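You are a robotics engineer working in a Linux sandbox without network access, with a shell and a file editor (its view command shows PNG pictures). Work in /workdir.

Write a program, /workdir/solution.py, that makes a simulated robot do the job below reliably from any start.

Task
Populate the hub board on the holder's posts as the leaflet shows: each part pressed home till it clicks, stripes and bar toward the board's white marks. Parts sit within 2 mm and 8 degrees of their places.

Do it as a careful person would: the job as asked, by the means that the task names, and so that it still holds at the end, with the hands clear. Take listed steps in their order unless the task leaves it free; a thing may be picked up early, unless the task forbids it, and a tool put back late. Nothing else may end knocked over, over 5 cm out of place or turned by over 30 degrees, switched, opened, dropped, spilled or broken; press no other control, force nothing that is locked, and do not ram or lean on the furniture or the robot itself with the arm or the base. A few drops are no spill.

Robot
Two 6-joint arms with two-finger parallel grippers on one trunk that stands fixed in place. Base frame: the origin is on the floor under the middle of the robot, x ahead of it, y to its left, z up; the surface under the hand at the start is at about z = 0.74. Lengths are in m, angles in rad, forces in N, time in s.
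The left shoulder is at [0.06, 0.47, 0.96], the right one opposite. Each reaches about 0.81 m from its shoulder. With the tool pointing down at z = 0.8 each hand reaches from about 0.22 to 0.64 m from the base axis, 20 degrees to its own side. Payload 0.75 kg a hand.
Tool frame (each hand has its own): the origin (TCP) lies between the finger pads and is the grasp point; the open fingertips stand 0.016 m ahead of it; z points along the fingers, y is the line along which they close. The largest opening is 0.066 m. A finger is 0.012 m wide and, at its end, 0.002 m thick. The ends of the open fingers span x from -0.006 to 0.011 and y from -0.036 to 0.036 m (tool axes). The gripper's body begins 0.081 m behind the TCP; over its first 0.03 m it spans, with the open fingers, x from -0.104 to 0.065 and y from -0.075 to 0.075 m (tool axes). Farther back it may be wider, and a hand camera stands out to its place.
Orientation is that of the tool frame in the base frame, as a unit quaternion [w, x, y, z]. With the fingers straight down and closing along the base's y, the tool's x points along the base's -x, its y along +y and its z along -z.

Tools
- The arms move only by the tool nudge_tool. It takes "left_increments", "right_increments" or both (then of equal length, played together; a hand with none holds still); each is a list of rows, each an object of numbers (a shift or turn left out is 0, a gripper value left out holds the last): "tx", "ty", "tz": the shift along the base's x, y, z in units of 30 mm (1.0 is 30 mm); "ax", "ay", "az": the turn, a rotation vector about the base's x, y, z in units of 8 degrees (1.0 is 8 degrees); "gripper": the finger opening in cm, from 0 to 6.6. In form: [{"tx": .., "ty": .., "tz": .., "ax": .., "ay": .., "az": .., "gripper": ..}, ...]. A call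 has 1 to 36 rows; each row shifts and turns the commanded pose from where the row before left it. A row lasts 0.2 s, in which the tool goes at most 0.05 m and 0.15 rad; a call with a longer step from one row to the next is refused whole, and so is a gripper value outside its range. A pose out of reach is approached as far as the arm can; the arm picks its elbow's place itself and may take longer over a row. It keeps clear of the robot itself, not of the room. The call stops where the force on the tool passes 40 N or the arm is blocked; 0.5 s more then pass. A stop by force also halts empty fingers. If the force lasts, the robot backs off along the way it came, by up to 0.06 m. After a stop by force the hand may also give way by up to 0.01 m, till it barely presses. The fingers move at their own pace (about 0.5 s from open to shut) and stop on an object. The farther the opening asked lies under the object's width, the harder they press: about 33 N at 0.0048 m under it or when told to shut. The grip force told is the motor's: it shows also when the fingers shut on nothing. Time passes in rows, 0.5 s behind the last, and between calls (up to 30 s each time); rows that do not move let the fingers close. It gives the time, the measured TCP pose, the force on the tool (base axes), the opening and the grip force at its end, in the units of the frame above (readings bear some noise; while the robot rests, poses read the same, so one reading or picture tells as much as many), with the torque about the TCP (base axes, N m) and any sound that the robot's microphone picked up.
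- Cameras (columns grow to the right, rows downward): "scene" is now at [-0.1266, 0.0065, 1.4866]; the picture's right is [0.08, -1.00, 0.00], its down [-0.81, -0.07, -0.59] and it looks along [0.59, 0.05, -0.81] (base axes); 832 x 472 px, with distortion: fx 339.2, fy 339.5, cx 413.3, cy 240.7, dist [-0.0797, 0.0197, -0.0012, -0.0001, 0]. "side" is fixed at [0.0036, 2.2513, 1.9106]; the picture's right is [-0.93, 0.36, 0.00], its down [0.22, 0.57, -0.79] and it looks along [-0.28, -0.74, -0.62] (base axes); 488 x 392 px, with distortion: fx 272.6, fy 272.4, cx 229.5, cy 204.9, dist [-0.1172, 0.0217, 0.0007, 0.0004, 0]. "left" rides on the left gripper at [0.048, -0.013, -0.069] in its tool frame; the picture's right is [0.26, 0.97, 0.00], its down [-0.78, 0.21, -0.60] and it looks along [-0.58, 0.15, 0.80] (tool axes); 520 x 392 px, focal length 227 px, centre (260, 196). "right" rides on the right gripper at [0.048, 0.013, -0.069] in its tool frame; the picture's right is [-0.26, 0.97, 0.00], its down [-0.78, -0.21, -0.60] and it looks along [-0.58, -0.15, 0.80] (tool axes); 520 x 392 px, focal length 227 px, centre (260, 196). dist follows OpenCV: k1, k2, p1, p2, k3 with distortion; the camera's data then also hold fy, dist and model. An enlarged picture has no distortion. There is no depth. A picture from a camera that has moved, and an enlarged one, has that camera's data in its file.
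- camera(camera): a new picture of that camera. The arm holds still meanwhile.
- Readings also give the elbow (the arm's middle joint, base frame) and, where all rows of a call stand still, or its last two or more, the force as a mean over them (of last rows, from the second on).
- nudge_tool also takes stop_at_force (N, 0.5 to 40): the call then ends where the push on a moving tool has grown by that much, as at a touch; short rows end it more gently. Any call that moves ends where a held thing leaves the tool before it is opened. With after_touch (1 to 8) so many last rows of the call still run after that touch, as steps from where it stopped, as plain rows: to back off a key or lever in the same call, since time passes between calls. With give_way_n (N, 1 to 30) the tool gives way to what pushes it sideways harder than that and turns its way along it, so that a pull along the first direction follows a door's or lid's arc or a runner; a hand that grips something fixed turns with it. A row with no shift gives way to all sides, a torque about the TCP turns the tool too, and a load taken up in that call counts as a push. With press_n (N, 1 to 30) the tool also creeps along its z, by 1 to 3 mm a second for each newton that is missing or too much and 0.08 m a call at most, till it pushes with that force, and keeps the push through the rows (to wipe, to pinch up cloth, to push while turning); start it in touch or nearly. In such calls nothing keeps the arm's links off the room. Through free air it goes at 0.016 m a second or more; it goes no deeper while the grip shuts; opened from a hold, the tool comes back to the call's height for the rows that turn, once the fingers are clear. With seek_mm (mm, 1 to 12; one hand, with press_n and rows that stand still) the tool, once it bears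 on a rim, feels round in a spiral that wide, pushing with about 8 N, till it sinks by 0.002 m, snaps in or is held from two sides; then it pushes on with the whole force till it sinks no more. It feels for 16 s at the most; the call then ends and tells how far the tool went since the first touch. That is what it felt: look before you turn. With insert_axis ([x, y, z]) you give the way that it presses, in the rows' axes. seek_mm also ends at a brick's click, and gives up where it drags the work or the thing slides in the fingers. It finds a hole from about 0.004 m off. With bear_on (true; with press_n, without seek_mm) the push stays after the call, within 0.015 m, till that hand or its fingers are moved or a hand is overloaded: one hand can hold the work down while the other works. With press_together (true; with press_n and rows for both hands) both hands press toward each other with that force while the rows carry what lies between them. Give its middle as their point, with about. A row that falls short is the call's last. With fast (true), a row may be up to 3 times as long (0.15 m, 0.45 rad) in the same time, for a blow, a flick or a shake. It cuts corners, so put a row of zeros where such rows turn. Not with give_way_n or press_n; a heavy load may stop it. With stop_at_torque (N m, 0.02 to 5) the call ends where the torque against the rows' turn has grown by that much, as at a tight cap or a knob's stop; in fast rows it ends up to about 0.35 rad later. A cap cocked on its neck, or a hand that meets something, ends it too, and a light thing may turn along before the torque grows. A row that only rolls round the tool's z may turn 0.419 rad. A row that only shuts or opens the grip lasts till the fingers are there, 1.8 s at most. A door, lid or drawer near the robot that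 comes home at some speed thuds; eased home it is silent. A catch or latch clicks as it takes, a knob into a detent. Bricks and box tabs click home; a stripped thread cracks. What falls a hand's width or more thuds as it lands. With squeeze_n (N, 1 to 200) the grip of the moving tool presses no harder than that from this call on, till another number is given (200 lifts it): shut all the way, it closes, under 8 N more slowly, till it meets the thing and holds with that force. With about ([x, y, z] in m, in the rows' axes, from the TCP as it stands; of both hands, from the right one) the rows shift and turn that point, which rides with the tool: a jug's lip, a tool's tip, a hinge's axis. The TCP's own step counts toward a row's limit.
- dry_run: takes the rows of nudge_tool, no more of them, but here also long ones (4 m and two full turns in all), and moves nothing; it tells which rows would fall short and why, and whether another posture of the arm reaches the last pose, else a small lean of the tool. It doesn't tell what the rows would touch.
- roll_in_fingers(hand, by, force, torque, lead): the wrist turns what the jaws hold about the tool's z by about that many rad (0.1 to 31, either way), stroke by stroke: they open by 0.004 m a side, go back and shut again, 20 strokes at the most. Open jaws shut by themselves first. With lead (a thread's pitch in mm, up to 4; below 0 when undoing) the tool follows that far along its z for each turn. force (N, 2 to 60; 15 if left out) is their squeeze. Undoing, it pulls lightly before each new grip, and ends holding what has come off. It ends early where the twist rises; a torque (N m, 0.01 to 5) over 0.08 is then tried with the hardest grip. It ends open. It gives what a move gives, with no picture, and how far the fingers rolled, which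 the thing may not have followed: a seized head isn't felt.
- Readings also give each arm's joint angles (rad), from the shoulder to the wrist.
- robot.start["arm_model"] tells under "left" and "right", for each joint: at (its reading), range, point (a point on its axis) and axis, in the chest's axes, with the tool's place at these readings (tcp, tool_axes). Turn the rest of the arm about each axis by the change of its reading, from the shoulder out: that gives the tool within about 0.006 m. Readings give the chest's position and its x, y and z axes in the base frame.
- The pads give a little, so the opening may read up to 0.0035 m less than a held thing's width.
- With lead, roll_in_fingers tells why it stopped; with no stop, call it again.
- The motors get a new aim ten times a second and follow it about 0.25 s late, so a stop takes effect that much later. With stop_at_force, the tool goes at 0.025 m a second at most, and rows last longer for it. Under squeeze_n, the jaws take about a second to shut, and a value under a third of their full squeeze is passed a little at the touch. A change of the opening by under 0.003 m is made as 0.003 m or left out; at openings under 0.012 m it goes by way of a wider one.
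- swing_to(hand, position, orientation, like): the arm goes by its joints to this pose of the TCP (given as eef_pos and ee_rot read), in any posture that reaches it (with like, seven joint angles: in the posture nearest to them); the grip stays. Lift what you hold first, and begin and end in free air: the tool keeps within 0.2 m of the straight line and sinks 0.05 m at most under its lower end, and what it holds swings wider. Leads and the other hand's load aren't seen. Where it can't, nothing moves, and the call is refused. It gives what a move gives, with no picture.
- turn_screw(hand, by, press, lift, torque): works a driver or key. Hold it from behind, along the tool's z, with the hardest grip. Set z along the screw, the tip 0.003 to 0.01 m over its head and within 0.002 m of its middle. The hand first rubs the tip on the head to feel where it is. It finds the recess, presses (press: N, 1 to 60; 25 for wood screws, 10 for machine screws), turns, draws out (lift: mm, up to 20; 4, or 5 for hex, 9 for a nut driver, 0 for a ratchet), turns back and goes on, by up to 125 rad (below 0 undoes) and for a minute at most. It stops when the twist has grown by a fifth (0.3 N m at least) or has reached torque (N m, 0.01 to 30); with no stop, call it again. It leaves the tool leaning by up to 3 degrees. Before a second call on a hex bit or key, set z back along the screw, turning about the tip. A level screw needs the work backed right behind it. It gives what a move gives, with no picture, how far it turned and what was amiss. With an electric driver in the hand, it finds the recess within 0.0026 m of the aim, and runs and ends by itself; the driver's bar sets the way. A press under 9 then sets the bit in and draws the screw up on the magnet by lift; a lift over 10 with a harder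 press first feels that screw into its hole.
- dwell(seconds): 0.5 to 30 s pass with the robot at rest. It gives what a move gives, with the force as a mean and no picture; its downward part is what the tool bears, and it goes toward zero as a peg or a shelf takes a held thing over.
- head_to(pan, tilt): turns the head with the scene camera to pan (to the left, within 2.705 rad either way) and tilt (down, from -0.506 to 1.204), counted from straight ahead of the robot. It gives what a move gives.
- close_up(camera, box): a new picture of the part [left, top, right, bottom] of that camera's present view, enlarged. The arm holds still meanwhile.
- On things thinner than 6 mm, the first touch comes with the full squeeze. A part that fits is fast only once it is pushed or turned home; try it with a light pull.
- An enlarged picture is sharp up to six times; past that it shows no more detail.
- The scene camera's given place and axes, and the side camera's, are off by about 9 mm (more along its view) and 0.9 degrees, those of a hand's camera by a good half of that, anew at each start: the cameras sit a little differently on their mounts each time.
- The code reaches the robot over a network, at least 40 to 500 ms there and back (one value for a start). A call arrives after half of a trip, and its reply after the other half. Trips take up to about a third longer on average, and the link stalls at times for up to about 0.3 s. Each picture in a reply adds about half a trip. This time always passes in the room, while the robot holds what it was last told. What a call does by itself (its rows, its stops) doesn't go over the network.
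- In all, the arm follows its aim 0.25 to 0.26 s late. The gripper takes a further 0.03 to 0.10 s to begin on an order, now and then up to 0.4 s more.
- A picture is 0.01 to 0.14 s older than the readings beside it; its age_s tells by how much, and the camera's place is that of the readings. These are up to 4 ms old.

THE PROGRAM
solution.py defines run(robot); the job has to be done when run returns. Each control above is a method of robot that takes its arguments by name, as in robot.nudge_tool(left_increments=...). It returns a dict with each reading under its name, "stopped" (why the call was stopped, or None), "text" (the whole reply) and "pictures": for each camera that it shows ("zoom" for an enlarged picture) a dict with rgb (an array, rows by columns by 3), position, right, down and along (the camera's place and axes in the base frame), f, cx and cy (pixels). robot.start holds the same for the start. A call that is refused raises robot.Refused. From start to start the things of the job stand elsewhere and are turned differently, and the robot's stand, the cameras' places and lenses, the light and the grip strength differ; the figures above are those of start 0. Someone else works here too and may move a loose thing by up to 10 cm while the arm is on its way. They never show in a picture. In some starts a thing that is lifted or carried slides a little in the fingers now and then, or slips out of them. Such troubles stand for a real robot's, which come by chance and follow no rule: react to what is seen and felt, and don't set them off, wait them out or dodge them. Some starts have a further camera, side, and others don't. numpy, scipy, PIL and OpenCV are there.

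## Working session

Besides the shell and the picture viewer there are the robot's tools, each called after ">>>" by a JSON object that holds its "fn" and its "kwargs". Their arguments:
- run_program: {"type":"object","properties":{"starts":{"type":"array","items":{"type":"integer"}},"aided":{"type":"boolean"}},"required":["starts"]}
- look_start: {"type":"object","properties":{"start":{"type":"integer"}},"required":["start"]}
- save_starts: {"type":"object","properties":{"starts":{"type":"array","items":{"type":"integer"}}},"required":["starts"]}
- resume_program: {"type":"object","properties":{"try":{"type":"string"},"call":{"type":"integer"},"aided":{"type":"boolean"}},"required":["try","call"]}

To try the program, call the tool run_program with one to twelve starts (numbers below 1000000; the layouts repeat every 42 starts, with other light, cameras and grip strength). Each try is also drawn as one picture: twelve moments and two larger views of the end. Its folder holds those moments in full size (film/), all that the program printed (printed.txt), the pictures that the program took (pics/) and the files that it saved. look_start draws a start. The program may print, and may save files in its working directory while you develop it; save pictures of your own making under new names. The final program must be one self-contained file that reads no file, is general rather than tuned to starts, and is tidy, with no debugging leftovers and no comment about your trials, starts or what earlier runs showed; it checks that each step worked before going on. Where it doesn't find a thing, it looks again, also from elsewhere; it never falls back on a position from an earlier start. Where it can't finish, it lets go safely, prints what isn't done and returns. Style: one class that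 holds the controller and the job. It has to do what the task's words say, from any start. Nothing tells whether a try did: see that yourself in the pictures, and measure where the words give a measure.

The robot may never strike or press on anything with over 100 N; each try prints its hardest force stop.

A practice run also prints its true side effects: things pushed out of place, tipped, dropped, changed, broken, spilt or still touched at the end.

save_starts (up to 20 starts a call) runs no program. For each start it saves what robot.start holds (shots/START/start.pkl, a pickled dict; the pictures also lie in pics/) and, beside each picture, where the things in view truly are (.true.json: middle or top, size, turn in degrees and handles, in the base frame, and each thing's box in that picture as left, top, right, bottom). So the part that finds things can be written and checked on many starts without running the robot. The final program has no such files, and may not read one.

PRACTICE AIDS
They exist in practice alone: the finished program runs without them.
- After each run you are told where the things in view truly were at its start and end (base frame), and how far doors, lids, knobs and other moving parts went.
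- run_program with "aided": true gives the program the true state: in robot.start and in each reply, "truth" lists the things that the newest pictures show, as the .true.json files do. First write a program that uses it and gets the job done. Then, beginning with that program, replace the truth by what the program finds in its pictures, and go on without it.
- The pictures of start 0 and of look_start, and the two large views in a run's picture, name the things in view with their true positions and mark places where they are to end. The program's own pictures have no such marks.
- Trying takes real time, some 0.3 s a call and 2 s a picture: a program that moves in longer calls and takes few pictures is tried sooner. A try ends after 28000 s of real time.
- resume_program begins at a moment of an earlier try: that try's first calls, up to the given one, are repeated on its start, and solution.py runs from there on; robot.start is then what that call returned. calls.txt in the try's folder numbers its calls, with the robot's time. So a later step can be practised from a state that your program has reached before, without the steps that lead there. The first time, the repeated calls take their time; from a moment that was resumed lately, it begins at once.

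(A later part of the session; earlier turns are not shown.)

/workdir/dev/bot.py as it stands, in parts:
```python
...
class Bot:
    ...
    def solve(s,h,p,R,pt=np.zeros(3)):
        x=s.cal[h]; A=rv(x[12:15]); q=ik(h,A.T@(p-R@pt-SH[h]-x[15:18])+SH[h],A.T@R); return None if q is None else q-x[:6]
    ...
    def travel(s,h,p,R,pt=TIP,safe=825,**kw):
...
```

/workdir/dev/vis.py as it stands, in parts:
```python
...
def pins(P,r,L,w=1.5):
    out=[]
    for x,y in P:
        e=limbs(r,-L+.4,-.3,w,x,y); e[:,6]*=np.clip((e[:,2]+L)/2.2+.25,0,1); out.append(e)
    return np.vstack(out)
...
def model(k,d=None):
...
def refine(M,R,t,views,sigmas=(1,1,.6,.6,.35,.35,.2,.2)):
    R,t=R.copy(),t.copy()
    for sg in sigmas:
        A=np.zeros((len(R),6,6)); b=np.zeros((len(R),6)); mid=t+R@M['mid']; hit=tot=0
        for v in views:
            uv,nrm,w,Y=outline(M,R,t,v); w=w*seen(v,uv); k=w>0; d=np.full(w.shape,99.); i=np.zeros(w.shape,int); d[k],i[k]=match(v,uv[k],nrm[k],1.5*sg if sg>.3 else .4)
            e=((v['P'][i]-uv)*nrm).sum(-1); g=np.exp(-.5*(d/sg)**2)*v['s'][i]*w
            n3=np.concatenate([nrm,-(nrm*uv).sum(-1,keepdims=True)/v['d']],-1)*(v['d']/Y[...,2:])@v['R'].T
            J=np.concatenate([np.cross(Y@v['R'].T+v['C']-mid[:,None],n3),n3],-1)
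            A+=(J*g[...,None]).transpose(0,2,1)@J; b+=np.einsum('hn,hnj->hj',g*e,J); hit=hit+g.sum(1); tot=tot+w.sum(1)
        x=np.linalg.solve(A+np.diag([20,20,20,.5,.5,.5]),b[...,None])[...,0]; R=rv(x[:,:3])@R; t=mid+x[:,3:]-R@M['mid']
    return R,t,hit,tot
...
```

View /workdir/tmp/m.png

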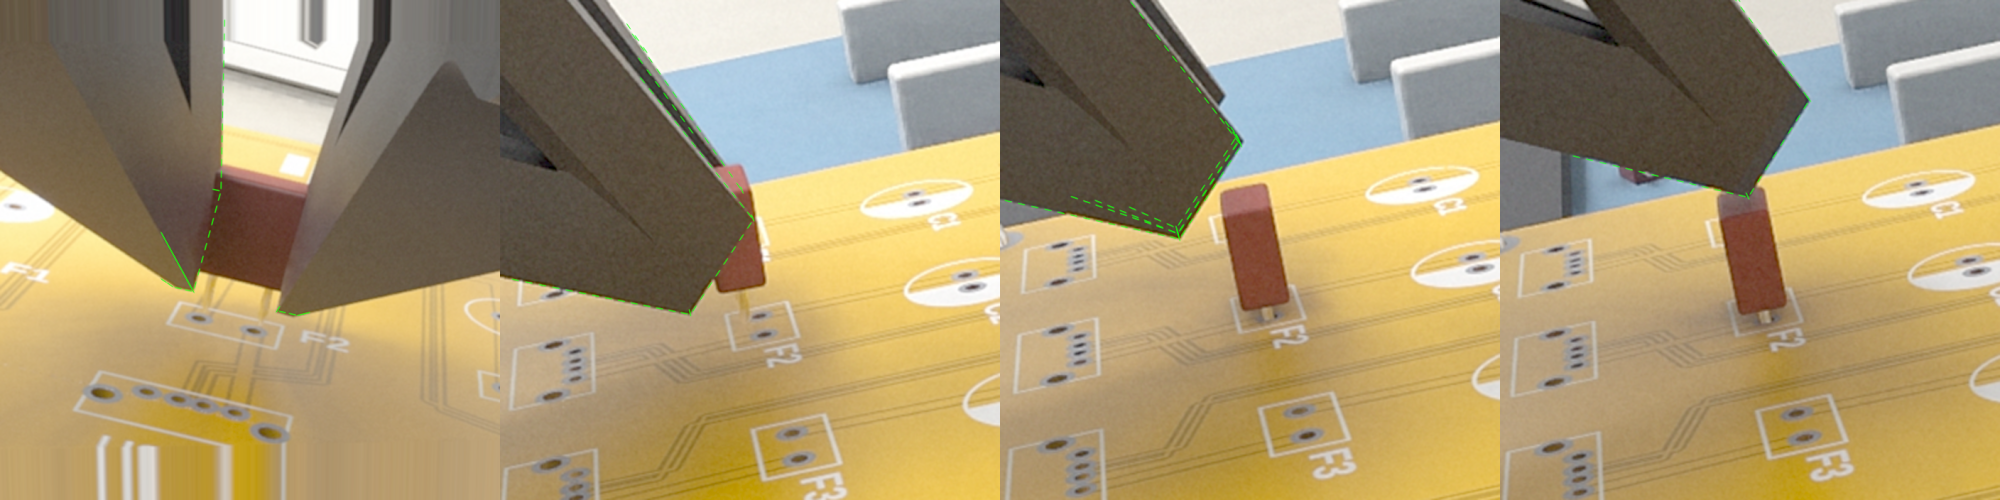

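```bash
mkdir -p /workdir/src; cd /workdir/src; cat > a_geom.py <<'EOF'
"""Populate the hub board on the holder's posts, in the leaflet's order.

Each arm first calibrates itself on the hole patterns of the board and the foams. Parts are found
and measured by fitting edge models to enlarged pictures. A part is picked up as it lies, passed
from hand to hand until the hold suits its seat, felt into its holes while the free hand's camera
watches, and pressed till it snaps.

Lengths are in mm, angles in rad and forces in N. Poses are 4 x 4 matrices; most helpers take
stacks of them. A part's frame has its origin under its body, z up and x along its pins.
"""
from functools import lru_cache
from itertools import product
from types import SimpleNamespace as Record

import cv2
import numpy as np
from scipy import sparse
from scipy.ndimage import map_coordinates, median_filter
from scipy.optimize import least_squares
from scipy.spatial import cKDTree
from scipy.spatial.transform import Rotation

# ---------------------------------------------------------------- poses

EX, EY, EZ = np.eye(3)
ORIGIN = np.zeros(3)


def norm(v):
    return np.linalg.norm(v, axis=-1)


def unit(v):
    return np.asarray(v) / (norm(v)[..., None] + 1e-9)


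def pose(rotation=np.eye(3), place=ORIGIN):
    out = np.zeros(np.broadcast_shapes(np.shape(rotation)[:-2], np.shape(place)[:-1]) + (4, 4))
    out[..., :3, :3], out[..., :3, 3], out[..., 3, 3] = rotation, place, 1
    return out


def shift(place):
    return pose(place=place)


def turn(vector):
    """Rotation by a rotation vector."""
    matrix = Rotation.from_rotvec(np.reshape(vector, (-1, 3))).as_matrix()
    return pose(matrix.reshape(np.shape(vector)[:-1] + (3, 3)))


def spin(axis, angle):
    return turn(np.multiply.outer(angle, axis))


def twist(T):
    """Rotation vector of a pose."""
    return Rotation.from_matrix(T[..., :3, :3].reshape(-1, 3, 3)).as_rotvec().reshape(T.shape[:-2] + (3,))


def inverse(T):
    R = np.swapaxes(T[..., :3, :3], -1, -2)
    return pose(R, -(R @ T[..., :3, 3:])[..., 0])


def apply(T, points):
    """A point, or a list of points, under each of the poses."""
    points = np.asarray(points)
    if points.ndim == 1:
        return T[..., :3, :3] @ points + T[..., :3, 3]
    return points @ np.swapaxes(T[..., :3, :3], -1, -2) + T[..., None, :3, 3]


def about(rotation, point):
    return shift(point) @ rotation @ shift(-np.asarray(point))


def frame(z, x, place=ORIGIN):
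    """The pose with this z axis whose x axis is nearest to x."""
    z = unit(z)
    y = unit(np.cross(z, x))
    return pose(np.stack(np.broadcast_arrays(np.cross(y, z), y, z), -1), place)


def heading(T):
    return np.arctan2(T[..., 1, 0], T[..., 0, 0])


def direction(azimuth, elevation=0.):
    c = np.cos(elevation)
    return np.stack(np.broadcast_arrays(c * np.cos(azimuth), c * np.sin(azimuth), np.sin(elevation)), -1)


def grid(*axes):
    """All combinations of the axes' values, one array for each axis."""
    return [a.ravel() for a in np.meshgrid(*axes, indexing='ij')]


# ---------------------------------------------------------------- the arms

HANDS = ('left', 'right')
OTHER = {'left': 'right', 'right': 'left'}
SIDE = {'left': 1, 'right': -1}
SHOULDER = {h: np.array([60., 470. * SIDE[h], 960.]) for h in HANDS}
SENSE = {'left': np.array([-1., 1, 1, -1, 1, -1]), 'right': np.ones(6)}
UPPER_ARM, FOREARM, WRIST_TO_TCP, ELBOW_OFFSET = 305.8, 300., 199.7, .1961
JOINT_LOW = np.array([-3., -1.75, .5, -2.95, .2, -2.95])
JOINT_HIGH = np.array([3., 1.17, 2.9, 2.95, 2.05, 2.95])
SLACK_LOW = -np.array([3, 19, 6, 3.5, 3.5, 3.5]) * 1e-3     # how far a joint trails its aim
SLACK_HIGH = np.array([3, 13, 6, 3.5, 3.5, 3.5]) * 1e-3
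STIFFNESS = np.array([170., 240, 330, 70, 170, 30]) * 1e3
CAMERA = {h: frame([-.5772, .1532 * s, .8021], [.2566 * s, .9665, 0], [47.8, -12.9 * s, -69.2])
          for h, s in SIDE.items()}
FOCAL, PICTURE = 227.4, np.array([520., 392.])


def chain(hand, q):
    """Nominal pose of the tool, and the axes and origins of the joints."""
    q = q * SENSE[hand]
    base = spin(EZ, q[..., 0])
    fore = base @ spin(EY, q[..., 1] + q[..., 2])
    roll = fore @ spin(EZ, q[..., 3])
    tool = roll @ spin(EY, q[..., 4]) @ spin(EZ, q[..., 5])
    elbow = SHOULDER[hand] + UPPER_ARM * (base @ spin(EY, q[..., 1] + ELBOW_OFFSET))[..., :3, 2]
    wrist = elbow + FOREARM * fore[..., :3, 2]
    tool[..., :3, 3] = wrist + WRIST_TO_TCP * tool[..., :3, 2]
    axes = [T[..., :3, i] for T, i in zip((base, base, base, fore, roll, tool), (2, 1, 1, 2, 1, 2))]
    origins = np.broadcast_arrays(SHOULDER[hand], SHOULDER[hand], elbow, wrist, wrist, wrist)
    return tool, np.stack(axes, -2) * SENSE[hand][:, None], np.stack(origins, -2)


def forward(hand, q):
    return chain(hand, q)[0]


def jacobian(hand, q, point=ORIGIN):
    tool, axes, origins = chain(hand, q)
    return np.hstack([np.cross(axes, apply(tool, point) - origins), axes]).T


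def backward(hand, T):
    """Nominal joint angles for a pose of the tool; the arm is stretched where that is too far."""
    w = apply(T, -WRIST_TO_TCP * EZ) - SHOULDER[hand]
    d = norm(w)
    pan, dip = np.arctan2(w[..., 1], w[..., 0]), np.arctan2(norm(w[..., :2]), w[..., 2])
    upper, fore = (np.arccos(np.clip((a * a + d * d - b * b) / (2 * a * d), -1, 1))
                   for a, b in ((UPPER_ARM, FOREARM), (FOREARM, UPPER_ARM)))
    M = inverse(spin(EZ, pan) @ spin(EY, dip + fore)) @ T
    return SENSE[hand] * np.stack([
        pan, dip - upper - ELBOW_OFFSET, fore + upper + ELBOW_OFFSET, np.arctan2(M[..., 1, 2], M[..., 0, 2]),
        np.arccos(np.clip(M[..., 2, 2], -1, 1)), np.arctan2(M[..., 2, 1], -M[..., 2, 0])], -1)


def corrections(hand, x):
    """Joint offsets, true stand of the arm and true camera mount from 18 calibration values."""
    stand = shift(x[..., 15:18]) @ about(turn(x[..., 12:15]), SHOULDER[hand])
    mount = shift(x[..., 9:12]) @ about(turn(x[..., 6:9]), CAMERA[hand][:3, 3]) @ CAMERA[hand]
    return x[..., :6], stand, mount


def camera_pose(hand, q, x):
    offsets, stand, mount = corrections(hand, x)
    return stand @ forward(hand, q + offsets) @ mount


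CALIBRATION_SPREAD = np.r_[[.015] * 3, [.06] * 3, [.008] * 3, [6.] * 3, [.008] * 3, [7.] * 3]

# ---------------------------------------------------------------- the gripper's shape, in the tool's frame

TIP_LOW, TIP_HIGH, TIP_END, TIP_THICK = -.8, 9.2, 16.1, 1.75
FLARE_LOW, FLARE_HIGH, FLARE_INNER, FLARE_OUTER = .41, .21, .105, .40
TIP = np.array([(TIP_LOW + TIP_HIGH) / 2, 0, TIP_END])
BODY = ((-27, 29, -75, 75, -101, -71), (-104, -56, -22, 22, -138, -91), (-113, -27, -22, 22, -126, -91),
        (29, 65, -24, 24, -100, -66), (-45, 45, -36, 36, -215, -101))
BALLS = np.array([(4, 0, 8, 14), (2, 0, -15, 26), (0, 0, -48, 42), (50, 0, -80, 26), (-85, 0, -113, 38),
                  (-45, 0, -110, 30), (0, 0, -135, 48), (0, 0, -195, 48)]
                 + [(0, y, -86, 33) for y in (-58, -20, 20, 58)], float)


def finger_point(side, gap, across, outward, back):
    """A point of a finger: across and outward run from 0 to 1, back counts mm from its end."""
    low, high = TIP_LOW - FLARE_LOW * back, TIP_HIGH + FLARE_HIGH * back + .11 * np.maximum(back - 20, 0)
    inner, outer = FLARE_INNER * back, TIP_THICK + FLARE_OUTER * back
    y = side * (gap / 2 + inner + outward * (outer - inner))
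    return np.stack(np.broadcast_arrays(low + across * (high - low), y, TIP_END - back), -1)


def finger_solids(gap, travel=0.):
    """Both fingers as half-spaces n.p <= c, swept from gap to gap + travel."""
    solids = []
    for side in (-1, 1):
        normals = unit([(0, 0, 1), (-1, 0, FLARE_LOW), (1, 0, FLARE_HIGH + .04), (0, -side, -FLARE_INNER),
                        (0, side, FLARE_OUTER), (0, 0, -1)])
        points = [(0, 0, TIP_END), (TIP_LOW, 0, TIP_END), (TIP_HIGH, 0, TIP_END), (0, side * gap / 2, TIP_END),
                  (0, side * ((gap + travel) / 2 + TIP_THICK), TIP_END), (0, 0, -72)]
        solids.append((normals, (normals * points).sum(1)))
    return solids


BODY_SOLIDS = [(np.kron(np.eye(3), [[-1], [1]]), np.array(box) * np.tile([-1, 1], 3)) for box in BODY]


def placed(T, solids):
    return [(normals @ T[:3, :3].T, offsets + normals @ T[:3, :3].T @ T[:3, 3]) for normals, offsets in solids]


def distance_to(solids, points):
    """A lower bound of each point's distance from the solids, below zero inside."""
    return np.min([(points @ normals.T - offsets).max(-1) for normals, offsets in solids], 0)


def finger_skin(gap, travel, backs):
    rim = [(a, o) for a in np.linspace(0, 1, 5) for o in (0, 1)] + [(0, .5), (1, .5)]
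    return np.vstack([finger_point(side, gap + travel * outward, across, outward, np.array(backs, float))
                      for side in (-1, 1) for across, outward in rim])


def body_skin(step):
    points = []
    for box in np.reshape(BODY, (-1, 3, 2)):
        p = np.stack(grid(*[np.linspace(a, b, int((b - a) / step) + 2) for a, b in box]), -1)
        points.append(p[distance_to(BODY_SOLIDS, p) > -1])
    return np.vstack(points)


BODY_SKIN = body_skin(24)
OUTLINE = np.vstack([body_skin(999), finger_point(*grid((-1, 1), [66], (0, 1), [1], [0])), [TIP + 22 * EZ]])
EOF
cat > b_kit.py <<'EOF'


# ---------------------------------------------------------------- the kit

TABLE, MAT_TOP, FOAM_TOP, HOLDER_TOP, BOARD_ON_RISERS, BOARD_ON_POSTS = 740., 750., 757.8, 758., 765.6, 768.4
SAFE_HEIGHT = 800.          # the hand's outline stays above this while it swings
MAT_SIZE, FOAM_SIZE, HOLDER_SIZE, BOARD_SIZE = (440, 300), (112, 116), (150, 140), (120, 110)
BOARD_START, HOLDER_PLACE = (-150, 75), (0, 30)
FOAM_PLACE = {'left foam': (-150, -72), 'right foam': (150, -40)}
FOAM_SEATS = {'left foam': 'fuse usb fuse host fuse small_cap usb small_cap fuse',
              'right foam': 'fuse coil usb jack chip small_cap small_cap usb fuse'}
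POSTS = np.array([(u, v, 0.) for u in (-55, 55) for v in (-50, 50)])
HEADER_SIZE, HEADER_OFFSET, CHIP_SEAT = (21.4, 3., 8.5), 7.62, (0, 40)


def pair(x):
    return [(-x, 0), (x, 0)]


# size: the body; pins and fine: places of the long and the short pins; hole: radii of a long pin and its hole;
# outline: what the board prints round the seat; turns: how many ways round the part may sit.
PARTS = {name: Record(**{'round': False, 'fine': [], 'turns': 1, 'colour': None, **data}) for name, data in dict(
    chip=dict(size=(22, 19, 3.95), pins=[(2.54 * (i - 3.5), s * HEADER_OFFSET) for i in range(8) for s in (-1, 1)],
              hole=(.25, .5), outline=(23.8, 20.8), colour='green'),
    crystal=dict(size=(10.3, 4, 13), pins=pair(2.44), hole=(.37, .65), outline=(12.6, 5.9), turns=2),
    fuse=dict(size=(8.4, 4, 8.55), pins=pair(2.54), hole=(.38, .65), outline=(9.9, 5.8), turns=2, colour='red'),
    small_cap=dict(size=(7.9, 7.9, 12), pins=pair(1.75), hole=(.35, .65), outline=(5.7,), round=True, colour='blue'),
    coil=dict(size=(12, 12, 14), pins=pair(3.75), hole=(.42, .65), outline=(6.75,), round=True, turns=2,
              colour='copper'),
    large_cap=dict(size=(12.3, 12.3, 20.2), pins=pair(2.5), hole=(.4, .65), outline=(7.95,), round=True,
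                   colour='black'),
    jack=dict(size=(9.6, 10, 14.1), pins=pair(3.2) + [(0, 3.2)], hole=(.57, .9), outline=(11.5, 11.4),
              colour='black'),
    host=dict(size=(12, 10.8, 15.55), pins=pair(5.4), fine=list(product((-1.25, 1.25), (1.2, 3.4))),
              hole=(.58, .9), outline=(13.4, 12.3)),
    usb=dict(size=(14.25, 6.2, 14.5), pins=pair(6.5), fine=[(x, 2) for x in (-3.5, -1, 1, 3.5)],
             hole=(.55, .9), outline=(15.4, 7.3)),
).items()}
PIN_LENGTH, FINE_LENGTH, CHIP_PIN_LENGTH, CHIP_SPACER = 4.35, 3.5, 5., 2.35

COLUMNS = (-42, -14, 14, 42)
STEPS = [[('chip', *CHIP_SEAT), ('crystal', 0, 16)],
         [('fuse', u, -23) for u in COLUMNS],
         [('small_cap', u, -4) for u in COLUMNS],
         [('coil', 30, 17), ('large_cap', -30, 17)],
         [('jack', 37, 41), ('host', -37, 41)],
         [('usb', u, -42) for u in COLUMNS]]
SEATS = [seat for step in STEPS for seat in step]


def pin_length(kind):
    return CHIP_PIN_LENGTH if kind == 'chip' else PIN_LENGTH


def seat_pose(seat):
    """Where a part sits when it is home, in the board's frame."""
    kind, u, v = seat
    return shift([u, v, HEADER_SIZE[2] if kind == 'chip' else 0])


def hole_pattern(seats):
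    return np.array([(u + x, v + y, 0) for kind, u, v in seats for x, y in PARTS[kind].pins + PARTS[kind].fine])


HOLES = {name: hole_pattern([(kind, 40 * (i % 3 - 1), 42 * (1 - i // 3)) for i, kind in enumerate(kinds.split())])
         for name, kinds in FOAM_SEATS.items()}
HOLES['board on risers'] = HOLES['board'] = hole_pattern(SEATS[1:])

# ---------------------------------------------------------------- edge models
# An edge element is a row: place (3), tangent (3), radius if it is the limb of a rounded shape, weight.


def line(a, b, weight=1., limb=0., step=1.2):
    a, b = np.array(a, float), np.array(b, float)
    n = max(1, round(norm(b - a) / step))
    along = (np.arange(n) + .5) / n
    return np.c_[a + along[:, None] * (b - a), np.tile([*unit(b - a), limb, weight * norm(b - a) / n], (n, 1))]


def limbs(a, b, radius, weight=1.):
    return np.vstack([line(a, b, weight, side * radius, 1.) for side in (-1, 1)])


def ring(radius, centre, weight=1., arc=(0, 2 * np.pi), step=1.2):
    length = radius * (arc[1] - arc[0])
    n = max(round(length / step), round(1.3 * (arc[1] - arc[0])))
    angle = arc[0] + (np.arange(n) + .5) * (arc[1] - arc[0]) / n
    return np.c_[centre + radius * direction(angle), direction(angle + np.pi / 2),
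                 np.tile([0, weight * length / n], (n, 1))]


def rectangle(size, centre, weight=1., step=1.4):
    corners = [centre + np.array([i * size[0], j * size[1], 0]) / 2 for i, j in ((-1, -1), (1, -1), (1, 1), (-1, 1))]
    return np.vstack([line(corners[i - 1], corners[i], weight, step=step) for i in range(4)])


def box(size, foot=ORIGIN, weight=1., bevel=0.):
    corners = np.stack(grid((-1, 1), (-1, 1), (-1, 1)), -1) * (np.array(size) / 2 - bevel) + foot + size[2] / 2 * EZ
    ends = [(corners[i], corners[i | bit]) for i in range(8) for bit in (1, 2, 4) if not i & bit]
    return np.vstack([limbs(a, b, bevel, weight) if bevel else line(a, b, weight, step=1.4) for a, b in ends])


def pin_edges(places, radius, length, weight):
    edges = np.vstack([limbs((x, y, .4 - length), (x, y, -.3), radius, weight) for x, y in places])
    edges[:, 6] *= np.clip((edges[:, 2] + length) / 2.2 + .25, 0, 1)
    return edges


def block(size, foot=ORIGIN):
    """An upright box as a solid: x, y, bottom, top, half width, half depth (0 for a cylinder)."""
    return foot[0], foot[1], foot[2], foot[2] + size[2], size[0] / 2, size[1] / 2


def edge_model(edges, solids=(), middle=ORIGIN, paint=()):
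    return Record(edges=np.vstack(edges).astype(np.float32), solids=solids, middle=np.array(middle, float), paint=paint)


def sleeve(radius, angles, heights):
    """Points on a cylinder, each with its normal."""
    angle, z = grid(angles, heights)
    return np.c_[radius * direction(angle) + np.outer(z, EZ), direction(angle)]


def faces(size, foot=ORIGIN):
    """Points on a box, each with its normal."""
    a, b = grid((-.6, 0, .6), (-.6, 0, .6))
    return np.vstack([np.c_[(side * n + np.outer(a, np.roll(n, 1)) + np.outer(b, np.roll(n, 2)) + EZ) * size / 2 + foot,
                            np.tile(side * n, (len(a), 1))] for n in np.eye(3) for side in (-1, 1)])


@lru_cache(None)
def part_model(kind):
    """Edges, solids and patches of colour (colour, weight, points with normals) of a part."""
    part = PARTS[kind]
    (width, depth, height), radius = part.size, part.size[0] / 2
    edges = [pin_edges(part.pins, part.hole[0], pin_length(kind), {'chip': .4, 'coil': 2.5}.get(kind, 1.5))]
    solids, paint, circle = [block(part.size)], [], np.arange(12) * np.pi / 6
    if part.fine:
        edges += [pin_edges(part.fine, .31, FINE_LENGTH, 1.5), rectangle(part.size, (height - 8.8) * EZ, .3)]
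    if kind == 'chip':
        card, feet = (width, depth, height - CHIP_SPACER), [s * HEADER_OFFSET * EY for s in (-1, 1)]
        edges += [box(card, CHIP_SPACER * EZ)] + [box((20.3, 2.54, CHIP_SPACER), foot, .6) for foot in feet]
        solids = [block(card, CHIP_SPACER * EZ)] + [block((20.3, 2.54, CHIP_SPACER), foot) for foot in feet]
        bar = np.array([(-9.3, y, height, 0, 0, 1) for y in np.linspace(-4, 4, 9)])
        paint = [('green', 8, faces(card, CHIP_SPACER * EZ)), ('white', 25, bar), ('dim', 25, bar * [-1, 1, 1, 1, 1, 1])]
    elif kind == 'crystal':
        x = (width - depth) / 2
        for r, z, weight in ((2., height, 1), (2.35, 0, 1), (2.35, .8, .5)):
            edges += [line((-x, s * r, z), (x, s * r, z), weight) for s in (-1, 1)]
            edges += [ring(r, (s * x, 0, z), weight, (-s * np.pi / 2, (2 - s) * np.pi / 2)) for s in (-1, 1)]
        edges += [limbs((s * x, 0, .8), (s * x, 0, height), 2.) for s in (-1, 1)]
        solids = [(0, 0, 0, height, x + .2, 2.)] + [(s * x, 0, 0, height, 2., 0) for s in (-1, 1)]
    elif kind == 'coil':
        flanges = ((0, 2.5), (height - 2.5, height))
        edges += [ring(radius, z * EZ) for z in np.ravel(flanges)] + [limbs(a * EZ, b * EZ, radius) for a, b in flanges]
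        edges += [limbs(2.5 * EZ, (height - 2.5) * EZ, 5.65, .5)]
        solids = [(0, 0, a, b, radius, 0) for a, b in flanges] + [(0, 0, 0, height, 5.65, 0)]
        paint = [('copper', 20, sleeve(5.65, circle, (4, 6, 8, 10)))]
    elif part.round:
        half, low, high = .6, 2.85 if kind == 'small_cap' else 3.4, height - .52
        edges += [limbs(2.5 * EZ, (height - .3) * EZ, radius), ring(radius - .2, (height - .1) * EZ),
                  ring(radius - .25, .15 * EZ)] + [ring(radius, z * EZ, 1, (-half, half)) for z in (low, high)]
        edges += [line(radius * direction(a) + low * EZ, radius * direction(a) + high * EZ) for a in (-half, half)]
        solids, levels = [(0, 0, .3, height - .2, radius - .2, 0)], np.linspace(low + 1, high - 1, 5)
        paint = [(part.colour, 20, sleeve(radius, circle[2:-1], levels)),
                 ('white', 15, sleeve(radius, (-.35, 0, .35), levels)),
                 ('dim', 15, sleeve(radius, np.pi + np.array([-.35, 0, .35]), levels))]
    elif kind == 'fuse':
        edges += [box(part.size, bevel=.4)]
        solids = [block((width, depth - .5, height - .5), .25 * EZ), block((width - .5, depth, height - .5), .25 * EZ),
                  block((width - .5, depth - .5, height))]
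        paint = [('red', 20, faces(part.size))]
    else:
        edges += [box(part.size)]
        paint = [('black', 15, faces(part.size))] if kind == 'jack' else []
    return edge_model(edges, solids, (height - pin_length(kind)) / 2 * EZ, paint)


@lru_cache(None)
def board_model(filled=()):
    """The board's print and headers, with the parts that fill these seats standing in the way."""
    feet = [np.r_[CHIP_SEAT, 0] + s * HEADER_OFFSET * EY for s in (-1, 1)]
    edges = [box(HEADER_SIZE, foot, .7) for foot in feet] + [ring(4., post, .5) for post in POSTS]
    edges += [rectangle(BOARD_SIZE, ORIGIN, .2, 2.)]
    for kind, u, v in SEATS:
        part, centre = PARTS[kind], np.array([u, v, 0.])
        for size in (np.array(part.outline) + margin * len(part.outline) for margin in (-.2, .2)):
            edges += [rectangle(size, centre, .4) if len(size) == 2 else ring(size[0], centre, .4, step=1.5)]
        if kind != 'chip':
            for places, r, weight in ((part.pins, part.hole[1], 1), (part.fine, .5, .3)):
                for x, y in places:
                    edges += [ring(r, centre + (x, y, 0), 2), ring(r + .6, centre + (x, y, 0), weight)]
    solids = [block(HEADER_SIZE, foot) for foot in feet]
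    for seat in filled:
        x, y, low, high, a, b = block(PARTS[seat[0]].size, seat_pose(seat)[:3, 3] - .3 * EZ)
        solids.append((x, y, low, high, a, 0 if PARTS[seat[0]].round else b))
    return edge_model(edges, solids)


def finger_model(gap):
    edges, corners = [], ((0, 0), (1, 0), (1, 1), (0, 1))
    for side, i in product((-1, 1), range(4)):
        end = finger_point(side, gap, *corners[i], 0.)
        edges += [line(finger_point(side, gap, *corners[i - 1], 0.), end, 1.5, step=.9),
                  line(end, finger_point(side, gap, *corners[i], 16.), .7)]
    return edge_model(edges, middle=TIP)


def plate_model(size):
    """The top edge of a plate, short of its rounded corners."""
    edges = rectangle(size, ORIGIN, 1., 2.)
    return edge_model([edges[(np.abs(edges[:, :2]) < np.array(size) / 2 - 9).any(1)]])
EOF
cat > c_vision.py <<'EOF'


# ---------------------------------------------------------------- pictures
# A picture has rgb, a camera matrix K and the camera's pose. A view is a piece of it, seen square on
# and scaled to mm at a point of interest, with its edge elements.

def project(picture, points):
    p = apply(inverse(picture.camera), points) @ picture.K.T
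    return p[..., :2] / p[..., 2:]


def on_plane(picture, pixels, height):
    rays = np.c_[pixels, np.ones(len(pixels))] @ (picture.camera[:3, :3] @ np.linalg.inv(picture.K)).T
    return picture.camera[:3, 3] + rays * (height - picture.camera[2, 3]) / rays[:, 2:]


def warp(picture, matrix, size, rgb=None):
    """The picture resampled by a map from new to old pixels, and where it has content."""
    rgb = picture.rgb.astype(np.float32) if rgb is None else rgb
    image = cv2.warpPerspective(rgb, matrix, size, flags=cv2.INTER_CUBIC | cv2.WARP_INVERSE_MAP,
                                borderMode=cv2.BORDER_REPLICATE)
    inside = cv2.warpPerspective(np.ones(rgb.shape[:2], np.uint8), matrix, size,
                                 flags=cv2.INTER_NEAREST | cv2.WARP_INVERSE_MAP)
    return np.clip(image, 0, 255), cv2.erode(inside, np.ones((7, 7)))


def from_above(picture, plane, size):
    """A map of the picture on a plane, one pixel to the mm, with the plane's origin in its middle."""
    T = inverse(picture.camera) @ plane @ shift(np.r_[-np.array(size) / 2, 0])
    return warp(picture, picture.K @ T[:3, [0, 1, 3]], size)


def colour_match(rgb, colour):
    """From 1 where pixels have this colour to -1 where they do not."""
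    r, g, b = np.moveaxis(rgb, -1, 0)
    total = r + g + b + 30
    value = {'red': lambda: np.minimum((r - g) / total - .17, .1 - (g - b) / total) / .04,
             'copper': lambda: np.minimum((r - g) / total - .12, (g - b) / total - .05) / .04,
             'blue': lambda: ((b - g) / total - .22) / .06,
             'mat': lambda: ((b - r) / total - .07) / .04,
             'yellow': lambda: np.minimum((g - b) / total - .15, (r - g) / total + .03) / .04,
             'green': lambda: ((g - np.maximum(r, b)) / total - .04) / .04,
             'black': lambda: np.log(330 / total) / .3,
             'white': lambda: np.log((rgb.min(-1) + 10) / 90) / .4,
             'dim': lambda: np.log(90 / (rgb.min(-1) + 10)) / .4}[colour]()
    return np.clip(value, -1, 1)


def view_of(picture, point, half=22., doubt=.4):
    """The view of what lies within half of a point; doubt tells how far its aim may be off."""
    centre, n = picture.camera[:3, 3], 352
    camera, distance, pitch = frame(point - centre, picture.camera[:3, 0], centre), norm(point - centre), 2 * half / n
    K = np.array([[distance / pitch, 0, n / 2 - .5], [0, distance / pitch, n / 2 - .5], [0, 0, 1]])
    density, rgb = picture.K[0, 0] / K[0, 0], picture.rgb.astype(np.float32)
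    if density > 1.2:
        rgb = cv2.GaussianBlur(rgb, (0, 0), .45 * density)
    image, inside = warp(picture, picture.K @ (inverse(picture.camera) @ camera)[:3, :3] @ np.linalg.inv(K), (n, n), rgb)
    blur = max(1., 1 / density)
    smooth = cv2.GaussianBlur(np.sqrt(image + 8), (0, 0), .9 * blur)
    gx, gy = (cv2.Sobel(smooth, -1, a, 1 - a) / 8 for a in (1, 0))
    xx, yy, xy = (gx * gx).sum(2), (gy * gy).sum(2), (gx * gy).sum(2)
    slope = np.sqrt(np.hypot(xx - yy, 2 * xy))
    row, column = np.nonzero((slope > .03 / blur) & (inside > 0))
    normal = direction(.5 * np.arctan2(2 * xy, xx - yy)[row, column])[:, :2]
    far_before, before, peak, after, far_after = (
        map_coordinates(slope, [row + o * normal[:, 1], column + o * normal[:, 0]], order=1)
        for o in (-3.5 * blur, -1, 0, 1, 3.5 * blur))
    sharp = (peak - np.minimum(far_before, far_after)) * blur
    keep = (peak > before) & (peak >= after) & (sharp > max(.05, 3 * np.median(slope) * blur)) & (sharp > .45 * peak * blur)
    offset = (before - after) / (2 * (before + after - 2 * peak) - 1e-9)
    points = (np.c_[column, row] + offset[:, None] * normal - n / 2 + .5) * pitch
    return Record(camera=camera, distance=distance, half=half, pitch=pitch, image=image.astype(np.uint8), inside=inside,
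                  points=np.vstack([points[keep], (999, 999)]), normals=np.vstack([normal[keep], (1, 0)]),
                  strength=np.r_[np.sqrt(np.minimum(sharp[keep] / .25, 1)), 0], trees={}, doubt=doubt,
                  screens=list(picture.screens))


def sample(view, layer, uv):
    index = np.clip(((uv + view.half) / view.pitch).astype(int), 0, len(layer) - 1)
    return layer[index[..., 1], index[..., 0]]


def in_sight(view, uv):
    return (np.abs(uv).max(-1) < view.half) * sample(view, view.inside, uv)


def nearest_edge(view, uv, normals, scale):
    """Distance to, and index of, the view's nearest edge element of like direction."""
    def key(p, n):
        return np.concatenate([p, scale * (n[..., :1] ** 2 - n[..., 1:] ** 2), 2 * scale * n[..., :1] * n[..., 1:]], -1)
    if scale not in view.trees:
        view.trees[scale] = cKDTree(key(view.points, view.normals))
    distance, index = view.trees[scale].query(key(uv, normals), distance_upper_bound=2 * scale)
    return np.minimum(distance, 99), np.minimum(index, len(view.points) - 1)


def behind_solids(solids, points, rays):
    """Whether the rays from these points run into one of a model's solids."""
    hidden, skin = np.zeros(points.shape[:-1], bool), .12
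    rays = np.where(np.abs(rays) < 1e-6, 1e-6, rays)
    for x, y, bottom, top, a, b in solids:
        p = points - np.float32([x, y, (bottom + top) / 2])
        halves = {2: (top - bottom) / 2, 0: a, 1: b} if b else {2: (top - bottom) / 2}
        spans = [(-p[..., i] / rays[..., i], (half - skin) / np.abs(rays[..., i])) for i, half in halves.items()]
        if not b:
            flat = (rays[..., :2] ** 2).sum(-1)
            middle = -(p * rays)[..., :2].sum(-1) / flat
            square = middle ** 2 - ((p[..., :2] ** 2).sum(-1) - (a - skin) ** 2) / flat
            spans.append((middle, np.sign(square) * np.sqrt(np.abs(square))))
        hidden |= np.min([m + w for m, w in spans], 0) > np.maximum(np.max([m - w for m, w in spans], 0), 0)
    return hidden


def behind_screens(screens, camera, points, skin=.25):
    """Whether points, given in the camera's frame, are hidden by a convex screen such as a finger."""
    hidden = np.zeros(points.shape[:-1], bool)
    for normals, offsets in placed(inverse(camera), screens):
        slope = points @ normals.T.astype(np.float32)
        cut = (offsets - skin).astype(np.float32) / np.where(np.abs(slope) < 1e-6, 1e-6, slope)
        hidden |= np.minimum(np.where(slope > 0, cut, 9).min(-1), .994) > np.where(slope < 0, cut, 0).max(-1)
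    return hidden


def draw(model, T, view):
    """Places, normals, visible weights and camera coordinates of a model's edges at the poses T."""
    edges, local = model.edges, (inverse(view.camera) @ T).astype(np.float32)
    rays = inverse(local)[:, None, :3, 3].astype(np.float32) - edges[:, :3]
    points = edges[:, :3] + edges[:, 6:7] * unit(np.cross(edges[:, 3:6], rays))
    seen = points @ local[:, :3, :3].transpose(0, 2, 1) + local[:, None, :3, 3]
    tangent = edges[:, 3:6] @ local[:, :3, :3].transpose(0, 2, 1)
    uv = seen[..., :2] / seen[..., 2:]
    along = tangent[..., :2] - uv * tangent[..., 2:]
    hidden = behind_solids(model.solids, points, rays) | behind_screens(view.screens, view.camera, seen)
    return uv * view.distance, unit(along)[..., ::-1] * [-1, 1], edges[:, 7] * norm(along) * ~hidden, seen


def paint_score(model, T, views):
    """How well the model's patches of colour agree with the views, for each pose."""
    score = np.zeros(len(T))
    for (colour, weight, patch), view in product(model.paint, views):
        local = inverse(view.camera) @ T
        seen, normals = apply(local, patch[:, :3]), patch[:, 3:] @ local[:, :3, :3].transpose(0, 2, 1)
        uv = seen[..., :2] / seen[..., 2:] * view.distance
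        facing = np.maximum(-(normals * unit(seen)).sum(-1) - .2, 0)
        facing = facing * in_sight(view, uv) * ~behind_screens(view.screens, view.camera, seen, -.4)
        match = colour_match(sample(view, view.image, uv).astype(float), colour)
        score += weight * (facing * match).sum(1) / np.maximum(facing.sum(1), .15 * len(patch))
    return score


def refine(model, T, views, widths=(1, 1, .6, .6, .35, .35, .2, .2), doubt=None):
    """Draw the poses T onto the views' edges; doubt is their covariance (turn, then shift).

    The results come best first, each with its score and the share of its edges that were found.
    """
    start, T, n = T, T.copy(), 6 + 2 * len(views)
    prior = np.diag(np.r_[np.zeros(6), np.repeat([(.15 / view.doubt) ** 2 for view in views], 2)])
    prior = np.tile(prior, (len(T), 1, 1))
    if doubt is not None:
        prior[:, :6, :6] = .15 ** 2 * np.linalg.inv(doubt)
    state = np.zeros((len(T), n))
    for width in widths:
        middle = apply(T, model.middle)
        state[:, :6] = np.c_[twist(T @ inverse(start)), middle - apply(start, model.middle)]
        A, b = prior + np.diag([20.] * 3 + [.5] * (n - 3)), -(prior @ state[..., None])[..., 0]
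        found = total = 0
        for i, view in enumerate(views):
            uv, normals, weight, seen = draw(model, T, view)
            uv = uv + state[:, None, 6 + 2 * i:8 + 2 * i]
            weight = weight * in_sight(view, uv)
            distance, index, use = np.full(weight.shape, 99.), np.zeros(weight.shape, int), weight > 0
            distance[use], index[use] = nearest_edge(view, uv[use], normals[use], max(1.5 * width, .4))
            pull = np.exp(-.5 * (distance / width) ** 2) * view.strength[index] * weight
            across = np.concatenate([normals, -(normals * uv).sum(-1, keepdims=True) / view.distance], -1)
            across = across * view.distance / seen[..., 2:] @ view.camera[:3, :3].T
            J = np.zeros(weight.shape + (n,))
            J[..., :3], J[..., 3:6] = np.cross(apply(view.camera, seen) - middle[:, None], across), across
            J[..., 6 + 2 * i:8 + 2 * i] = normals
            A += (J * pull[..., None]).transpose(0, 2, 1) @ J
            b += np.einsum('hn,hnj->hj', pull * ((view.points[index] - uv) * normals).sum(-1), J)
            found, total = found + pull.sum(1), total + weight.sum(1)
        step = np.linalg.solve(A, b[..., None])[..., 0]
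        T, state = shift(step[:, 3:6]) @ about(turn(step[:, :3]), middle) @ T, state + step
    score = found - .25 * total + paint_score(model, T, views) - 20 * np.einsum('hi,hij,hj->h', state, prior, state)
    return [Record(pose=T[i], score=score[i], share=found[i] / (total[i] + 1e-6), length=total[i])
            for i in np.argsort(-score)]


def search(model, T, views, reach, cell=.75, keep=16):
    """The most promising of the poses T, each shifted by up to reach to where it fits best."""
    k = int(np.ceil(reach / cell))
    steps = np.stack(grid(*[np.arange(-k, k + 1)] * 3), -1)
    steps, scores = steps[norm(steps) <= k], 0
    for view in views:
        n = int(2 * view.half / cell)
        uv = np.stack(np.meshgrid(*[(np.arange(n) + .5) * cell - view.half] * 2), -1)
        shape, turns = (8, n, n, 2), direction(np.arange(8) * np.pi / 8)[:, None, None, :2]
        distance, index = nearest_edge(view, np.broadcast_to(uv, shape), np.broadcast_to(turns, shape), cell * 4 / 3)
        field = (np.exp(-.5 * (distance / cell) ** 2) * view.strength[index] - .3) * in_sight(view, uv)
        field = np.pad(field.astype(np.float32), ((0, 0), (k, k), (k, k)))
        windows = np.lib.stride_tricks.sliding_window_view(field, (2 * k + 1,) * 2, (1, 2)).reshape(8 * n * n, -1)
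        uv, normals, weight, _ = draw(model, T, view)
        i, j = np.nonzero(weight * (np.abs(uv).max(-1) < view.half))
        x, y = np.clip(((uv[i, j] + view.half) / cell).astype(int), 0, n - 1).T
        way = np.round(np.arctan2(normals[i, j, 1], normals[i, j, 0]) * 8 / np.pi).astype(int) % 8
        template = sparse.csr_matrix((weight[i, j].astype(np.float32), (i, (way * n + y) * n + x)), (len(T), 8 * n * n))
        x, y = np.round(steps @ view.camera[:3, :2]).astype(int).T + k
        scores = scores + (template @ windows)[:, y * (2 * k + 1) + x]
    T = shift(steps[scores.argmax(1)] * cell) @ T
    chosen = []
    for i in np.argsort(-scores.max(1) - paint_score(model, T, views))[:40 * keep]:
        if len(chosen) < keep and all(np.sum(T[i, :3, :3] * T[j, :3, :3]) < 2.92 for j in chosen):
            chosen.append(i)
    return T[chosen]


def register(view, model, T, reach):
    """The shift of a view, across its line of sight, by which a model shows in it; and the edge length found."""
    uv, normals, weight, _ = (a[0] for a in draw(model, T[None], view))
    use = weight * in_sight(view, uv) > 0
    uv, normals, weight = uv[use], normals[use], weight[use]
    cell = max(.2, reach / 12)
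    steps = np.stack(grid(*[np.arange(-reach, reach + .01, cell)] * 2), -1)[:, None]
    distance, index = nearest_edge(view, uv + steps, np.broadcast_to(normals, (len(steps),) + uv.shape), 2 * cell)
    offset = steps[np.argmax(np.exp(-.5 * (distance / cell) ** 2) * view.strength[index] @ weight), 0]
    for width in (cell, .2, .15, .12, .12):
        distance, index = nearest_edge(view, uv + offset, normals, max(2 * width, .4))
        pull = np.exp(-.5 * (distance / width) ** 2) * view.strength[index] * weight
        error = ((view.points[index] - uv - offset) * normals).sum(1)
        offset = offset + np.linalg.solve(normals.T * pull @ normals + .2 * np.eye(2), normals.T @ (pull * error))
    return view.camera[:3, :2] @ offset, np.linalg.eigvalsh(normals.T * pull @ normals)[0]


def dark_spots(picture, radius):
    level = np.log(picture.rgb.astype(np.float32).sum(2) + 20)
    level = cv2.GaussianBlur(level, (0, 0), max(.7, .45 * radius))
    disc = cv2.getStructuringElement(cv2.MORPH_ELLIPSE, (2 * int(2 * radius) + 3,) * 2)
    depth = cv2.morphologyEx(level, cv2.MORPH_CLOSE, disc) - level
    y, x = np.add(np.nonzero(((depth == cv2.dilate(depth, np.ones((3, 3)))) & (depth > .22))[3:-3, 3:-3]), 3)
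    sides = ((depth[y, x - 1], depth[y, x + 1]), (depth[y - 1, x], depth[y + 1, x]))
    return np.c_[x, y] + np.stack([(a - b) / (2 * (a + b - 2 * depth[y, x]) - 1e-6) for a, b in sides], -1)


def find_holes(picture, holes, plate):
    """The camera's pose in the frame of a plate that lies roughly as given, from its pattern of holes."""
    local = Record(camera=inverse(plate) @ picture.camera, K=picture.K)
    spots = dark_spots(picture, .7 * picture.K[0, 0] / inverse(local.camera)[2, 3])
    flat = on_plane(local, spots, 0)[:, :2]
    flat, guesses, best = flat[norm(flat) < 110], [], None
    if len(flat) < 12:
        return None
    for angle, scale in product(np.radians(np.arange(-9, 10, 1.5)), np.arange(.82, 1.19, .03)):
        pattern = scale * apply(spin(EZ, angle), holes)
        steps = (flat[:, None] - pattern[:, :2]).reshape(-1, 2)
        cells = (steps[np.abs(steps).max(1) < 40] // 2 + 20).astype(int) @ [40, 1]
        votes = cv2.blur(np.bincount(cells, minlength=1600).reshape(40, 40).astype(np.float32), (2, 2))
        guesses.append((votes.max(), pattern + np.r_[2 * np.array(divmod(votes.argmax(), 40)) - 40, 0]))
    tree, seen_from = cKDTree(spots), inverse(local.camera)
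    for _, pattern in sorted(guesses, key=lambda guess: -guess[0])[:25]:
        uv, r, t = project(local, pattern), twist(seen_from)[:, None], seen_from[:3, 3:].copy()
        for gate in (7, 5, 4, 3, 2, 1.2, 1.2):
            distance, index = tree.query(uv)
            near = distance < gate
            if near.sum() < 12:
                break
            _, r, t = cv2.solvePnP(holes[near], spots[index[near]], picture.K, None, r, t, True)
            uv = cv2.projectPoints(holes, r, t, picture.K, None)[0][:, 0]
        else:
            score = np.exp(-2 * distance ** 2).sum()
            if score > (best.score if best else .4 * len(holes)):
                best = Record(score=score, camera=inverse(shift(t[:, 0]) @ turn(r[:, 0])), centre=holes[near].mean(0))
    return best


def find_plate(picture, colour, size, near, extent=(760, 620)):
    """The pose of a rectangle of this colour and size in the plane of the pose near, or None."""
    image, inside = from_above(picture, near, extent)
    mask = cv2.morphologyEx(((colour_match(image, colour) > 0) * inside).astype(np.uint8), cv2.MORPH_OPEN, np.ones((3, 3)))
    mask, found = cv2.morphologyEx(mask, cv2.MORPH_CLOSE, np.ones((7, 7))), []
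    for contour in cv2.findContours(mask, cv2.RETR_EXTERNAL, cv2.CHAIN_APPROX_SIMPLE)[0]:
        centre, sides, angle = cv2.minAreaRect(contour)
        quarters = round(angle / 90)
        misfit = np.abs(np.roll(sides, quarters) / np.array(size) - 1).max()
        if misfit < .12:
            misfit += 1 - cv2.contourArea(cv2.convexHull(contour)) / np.prod(sides)
            place = np.r_[np.array(centre) - np.array(extent) / 2, 0]
            found.append((misfit, near @ shift(place) @ spin(EZ, np.radians(angle - 90 * quarters))))
    return min(found, key=lambda plate: plate[0])[1] if found else None
EOF
```

```text
(no output)
```

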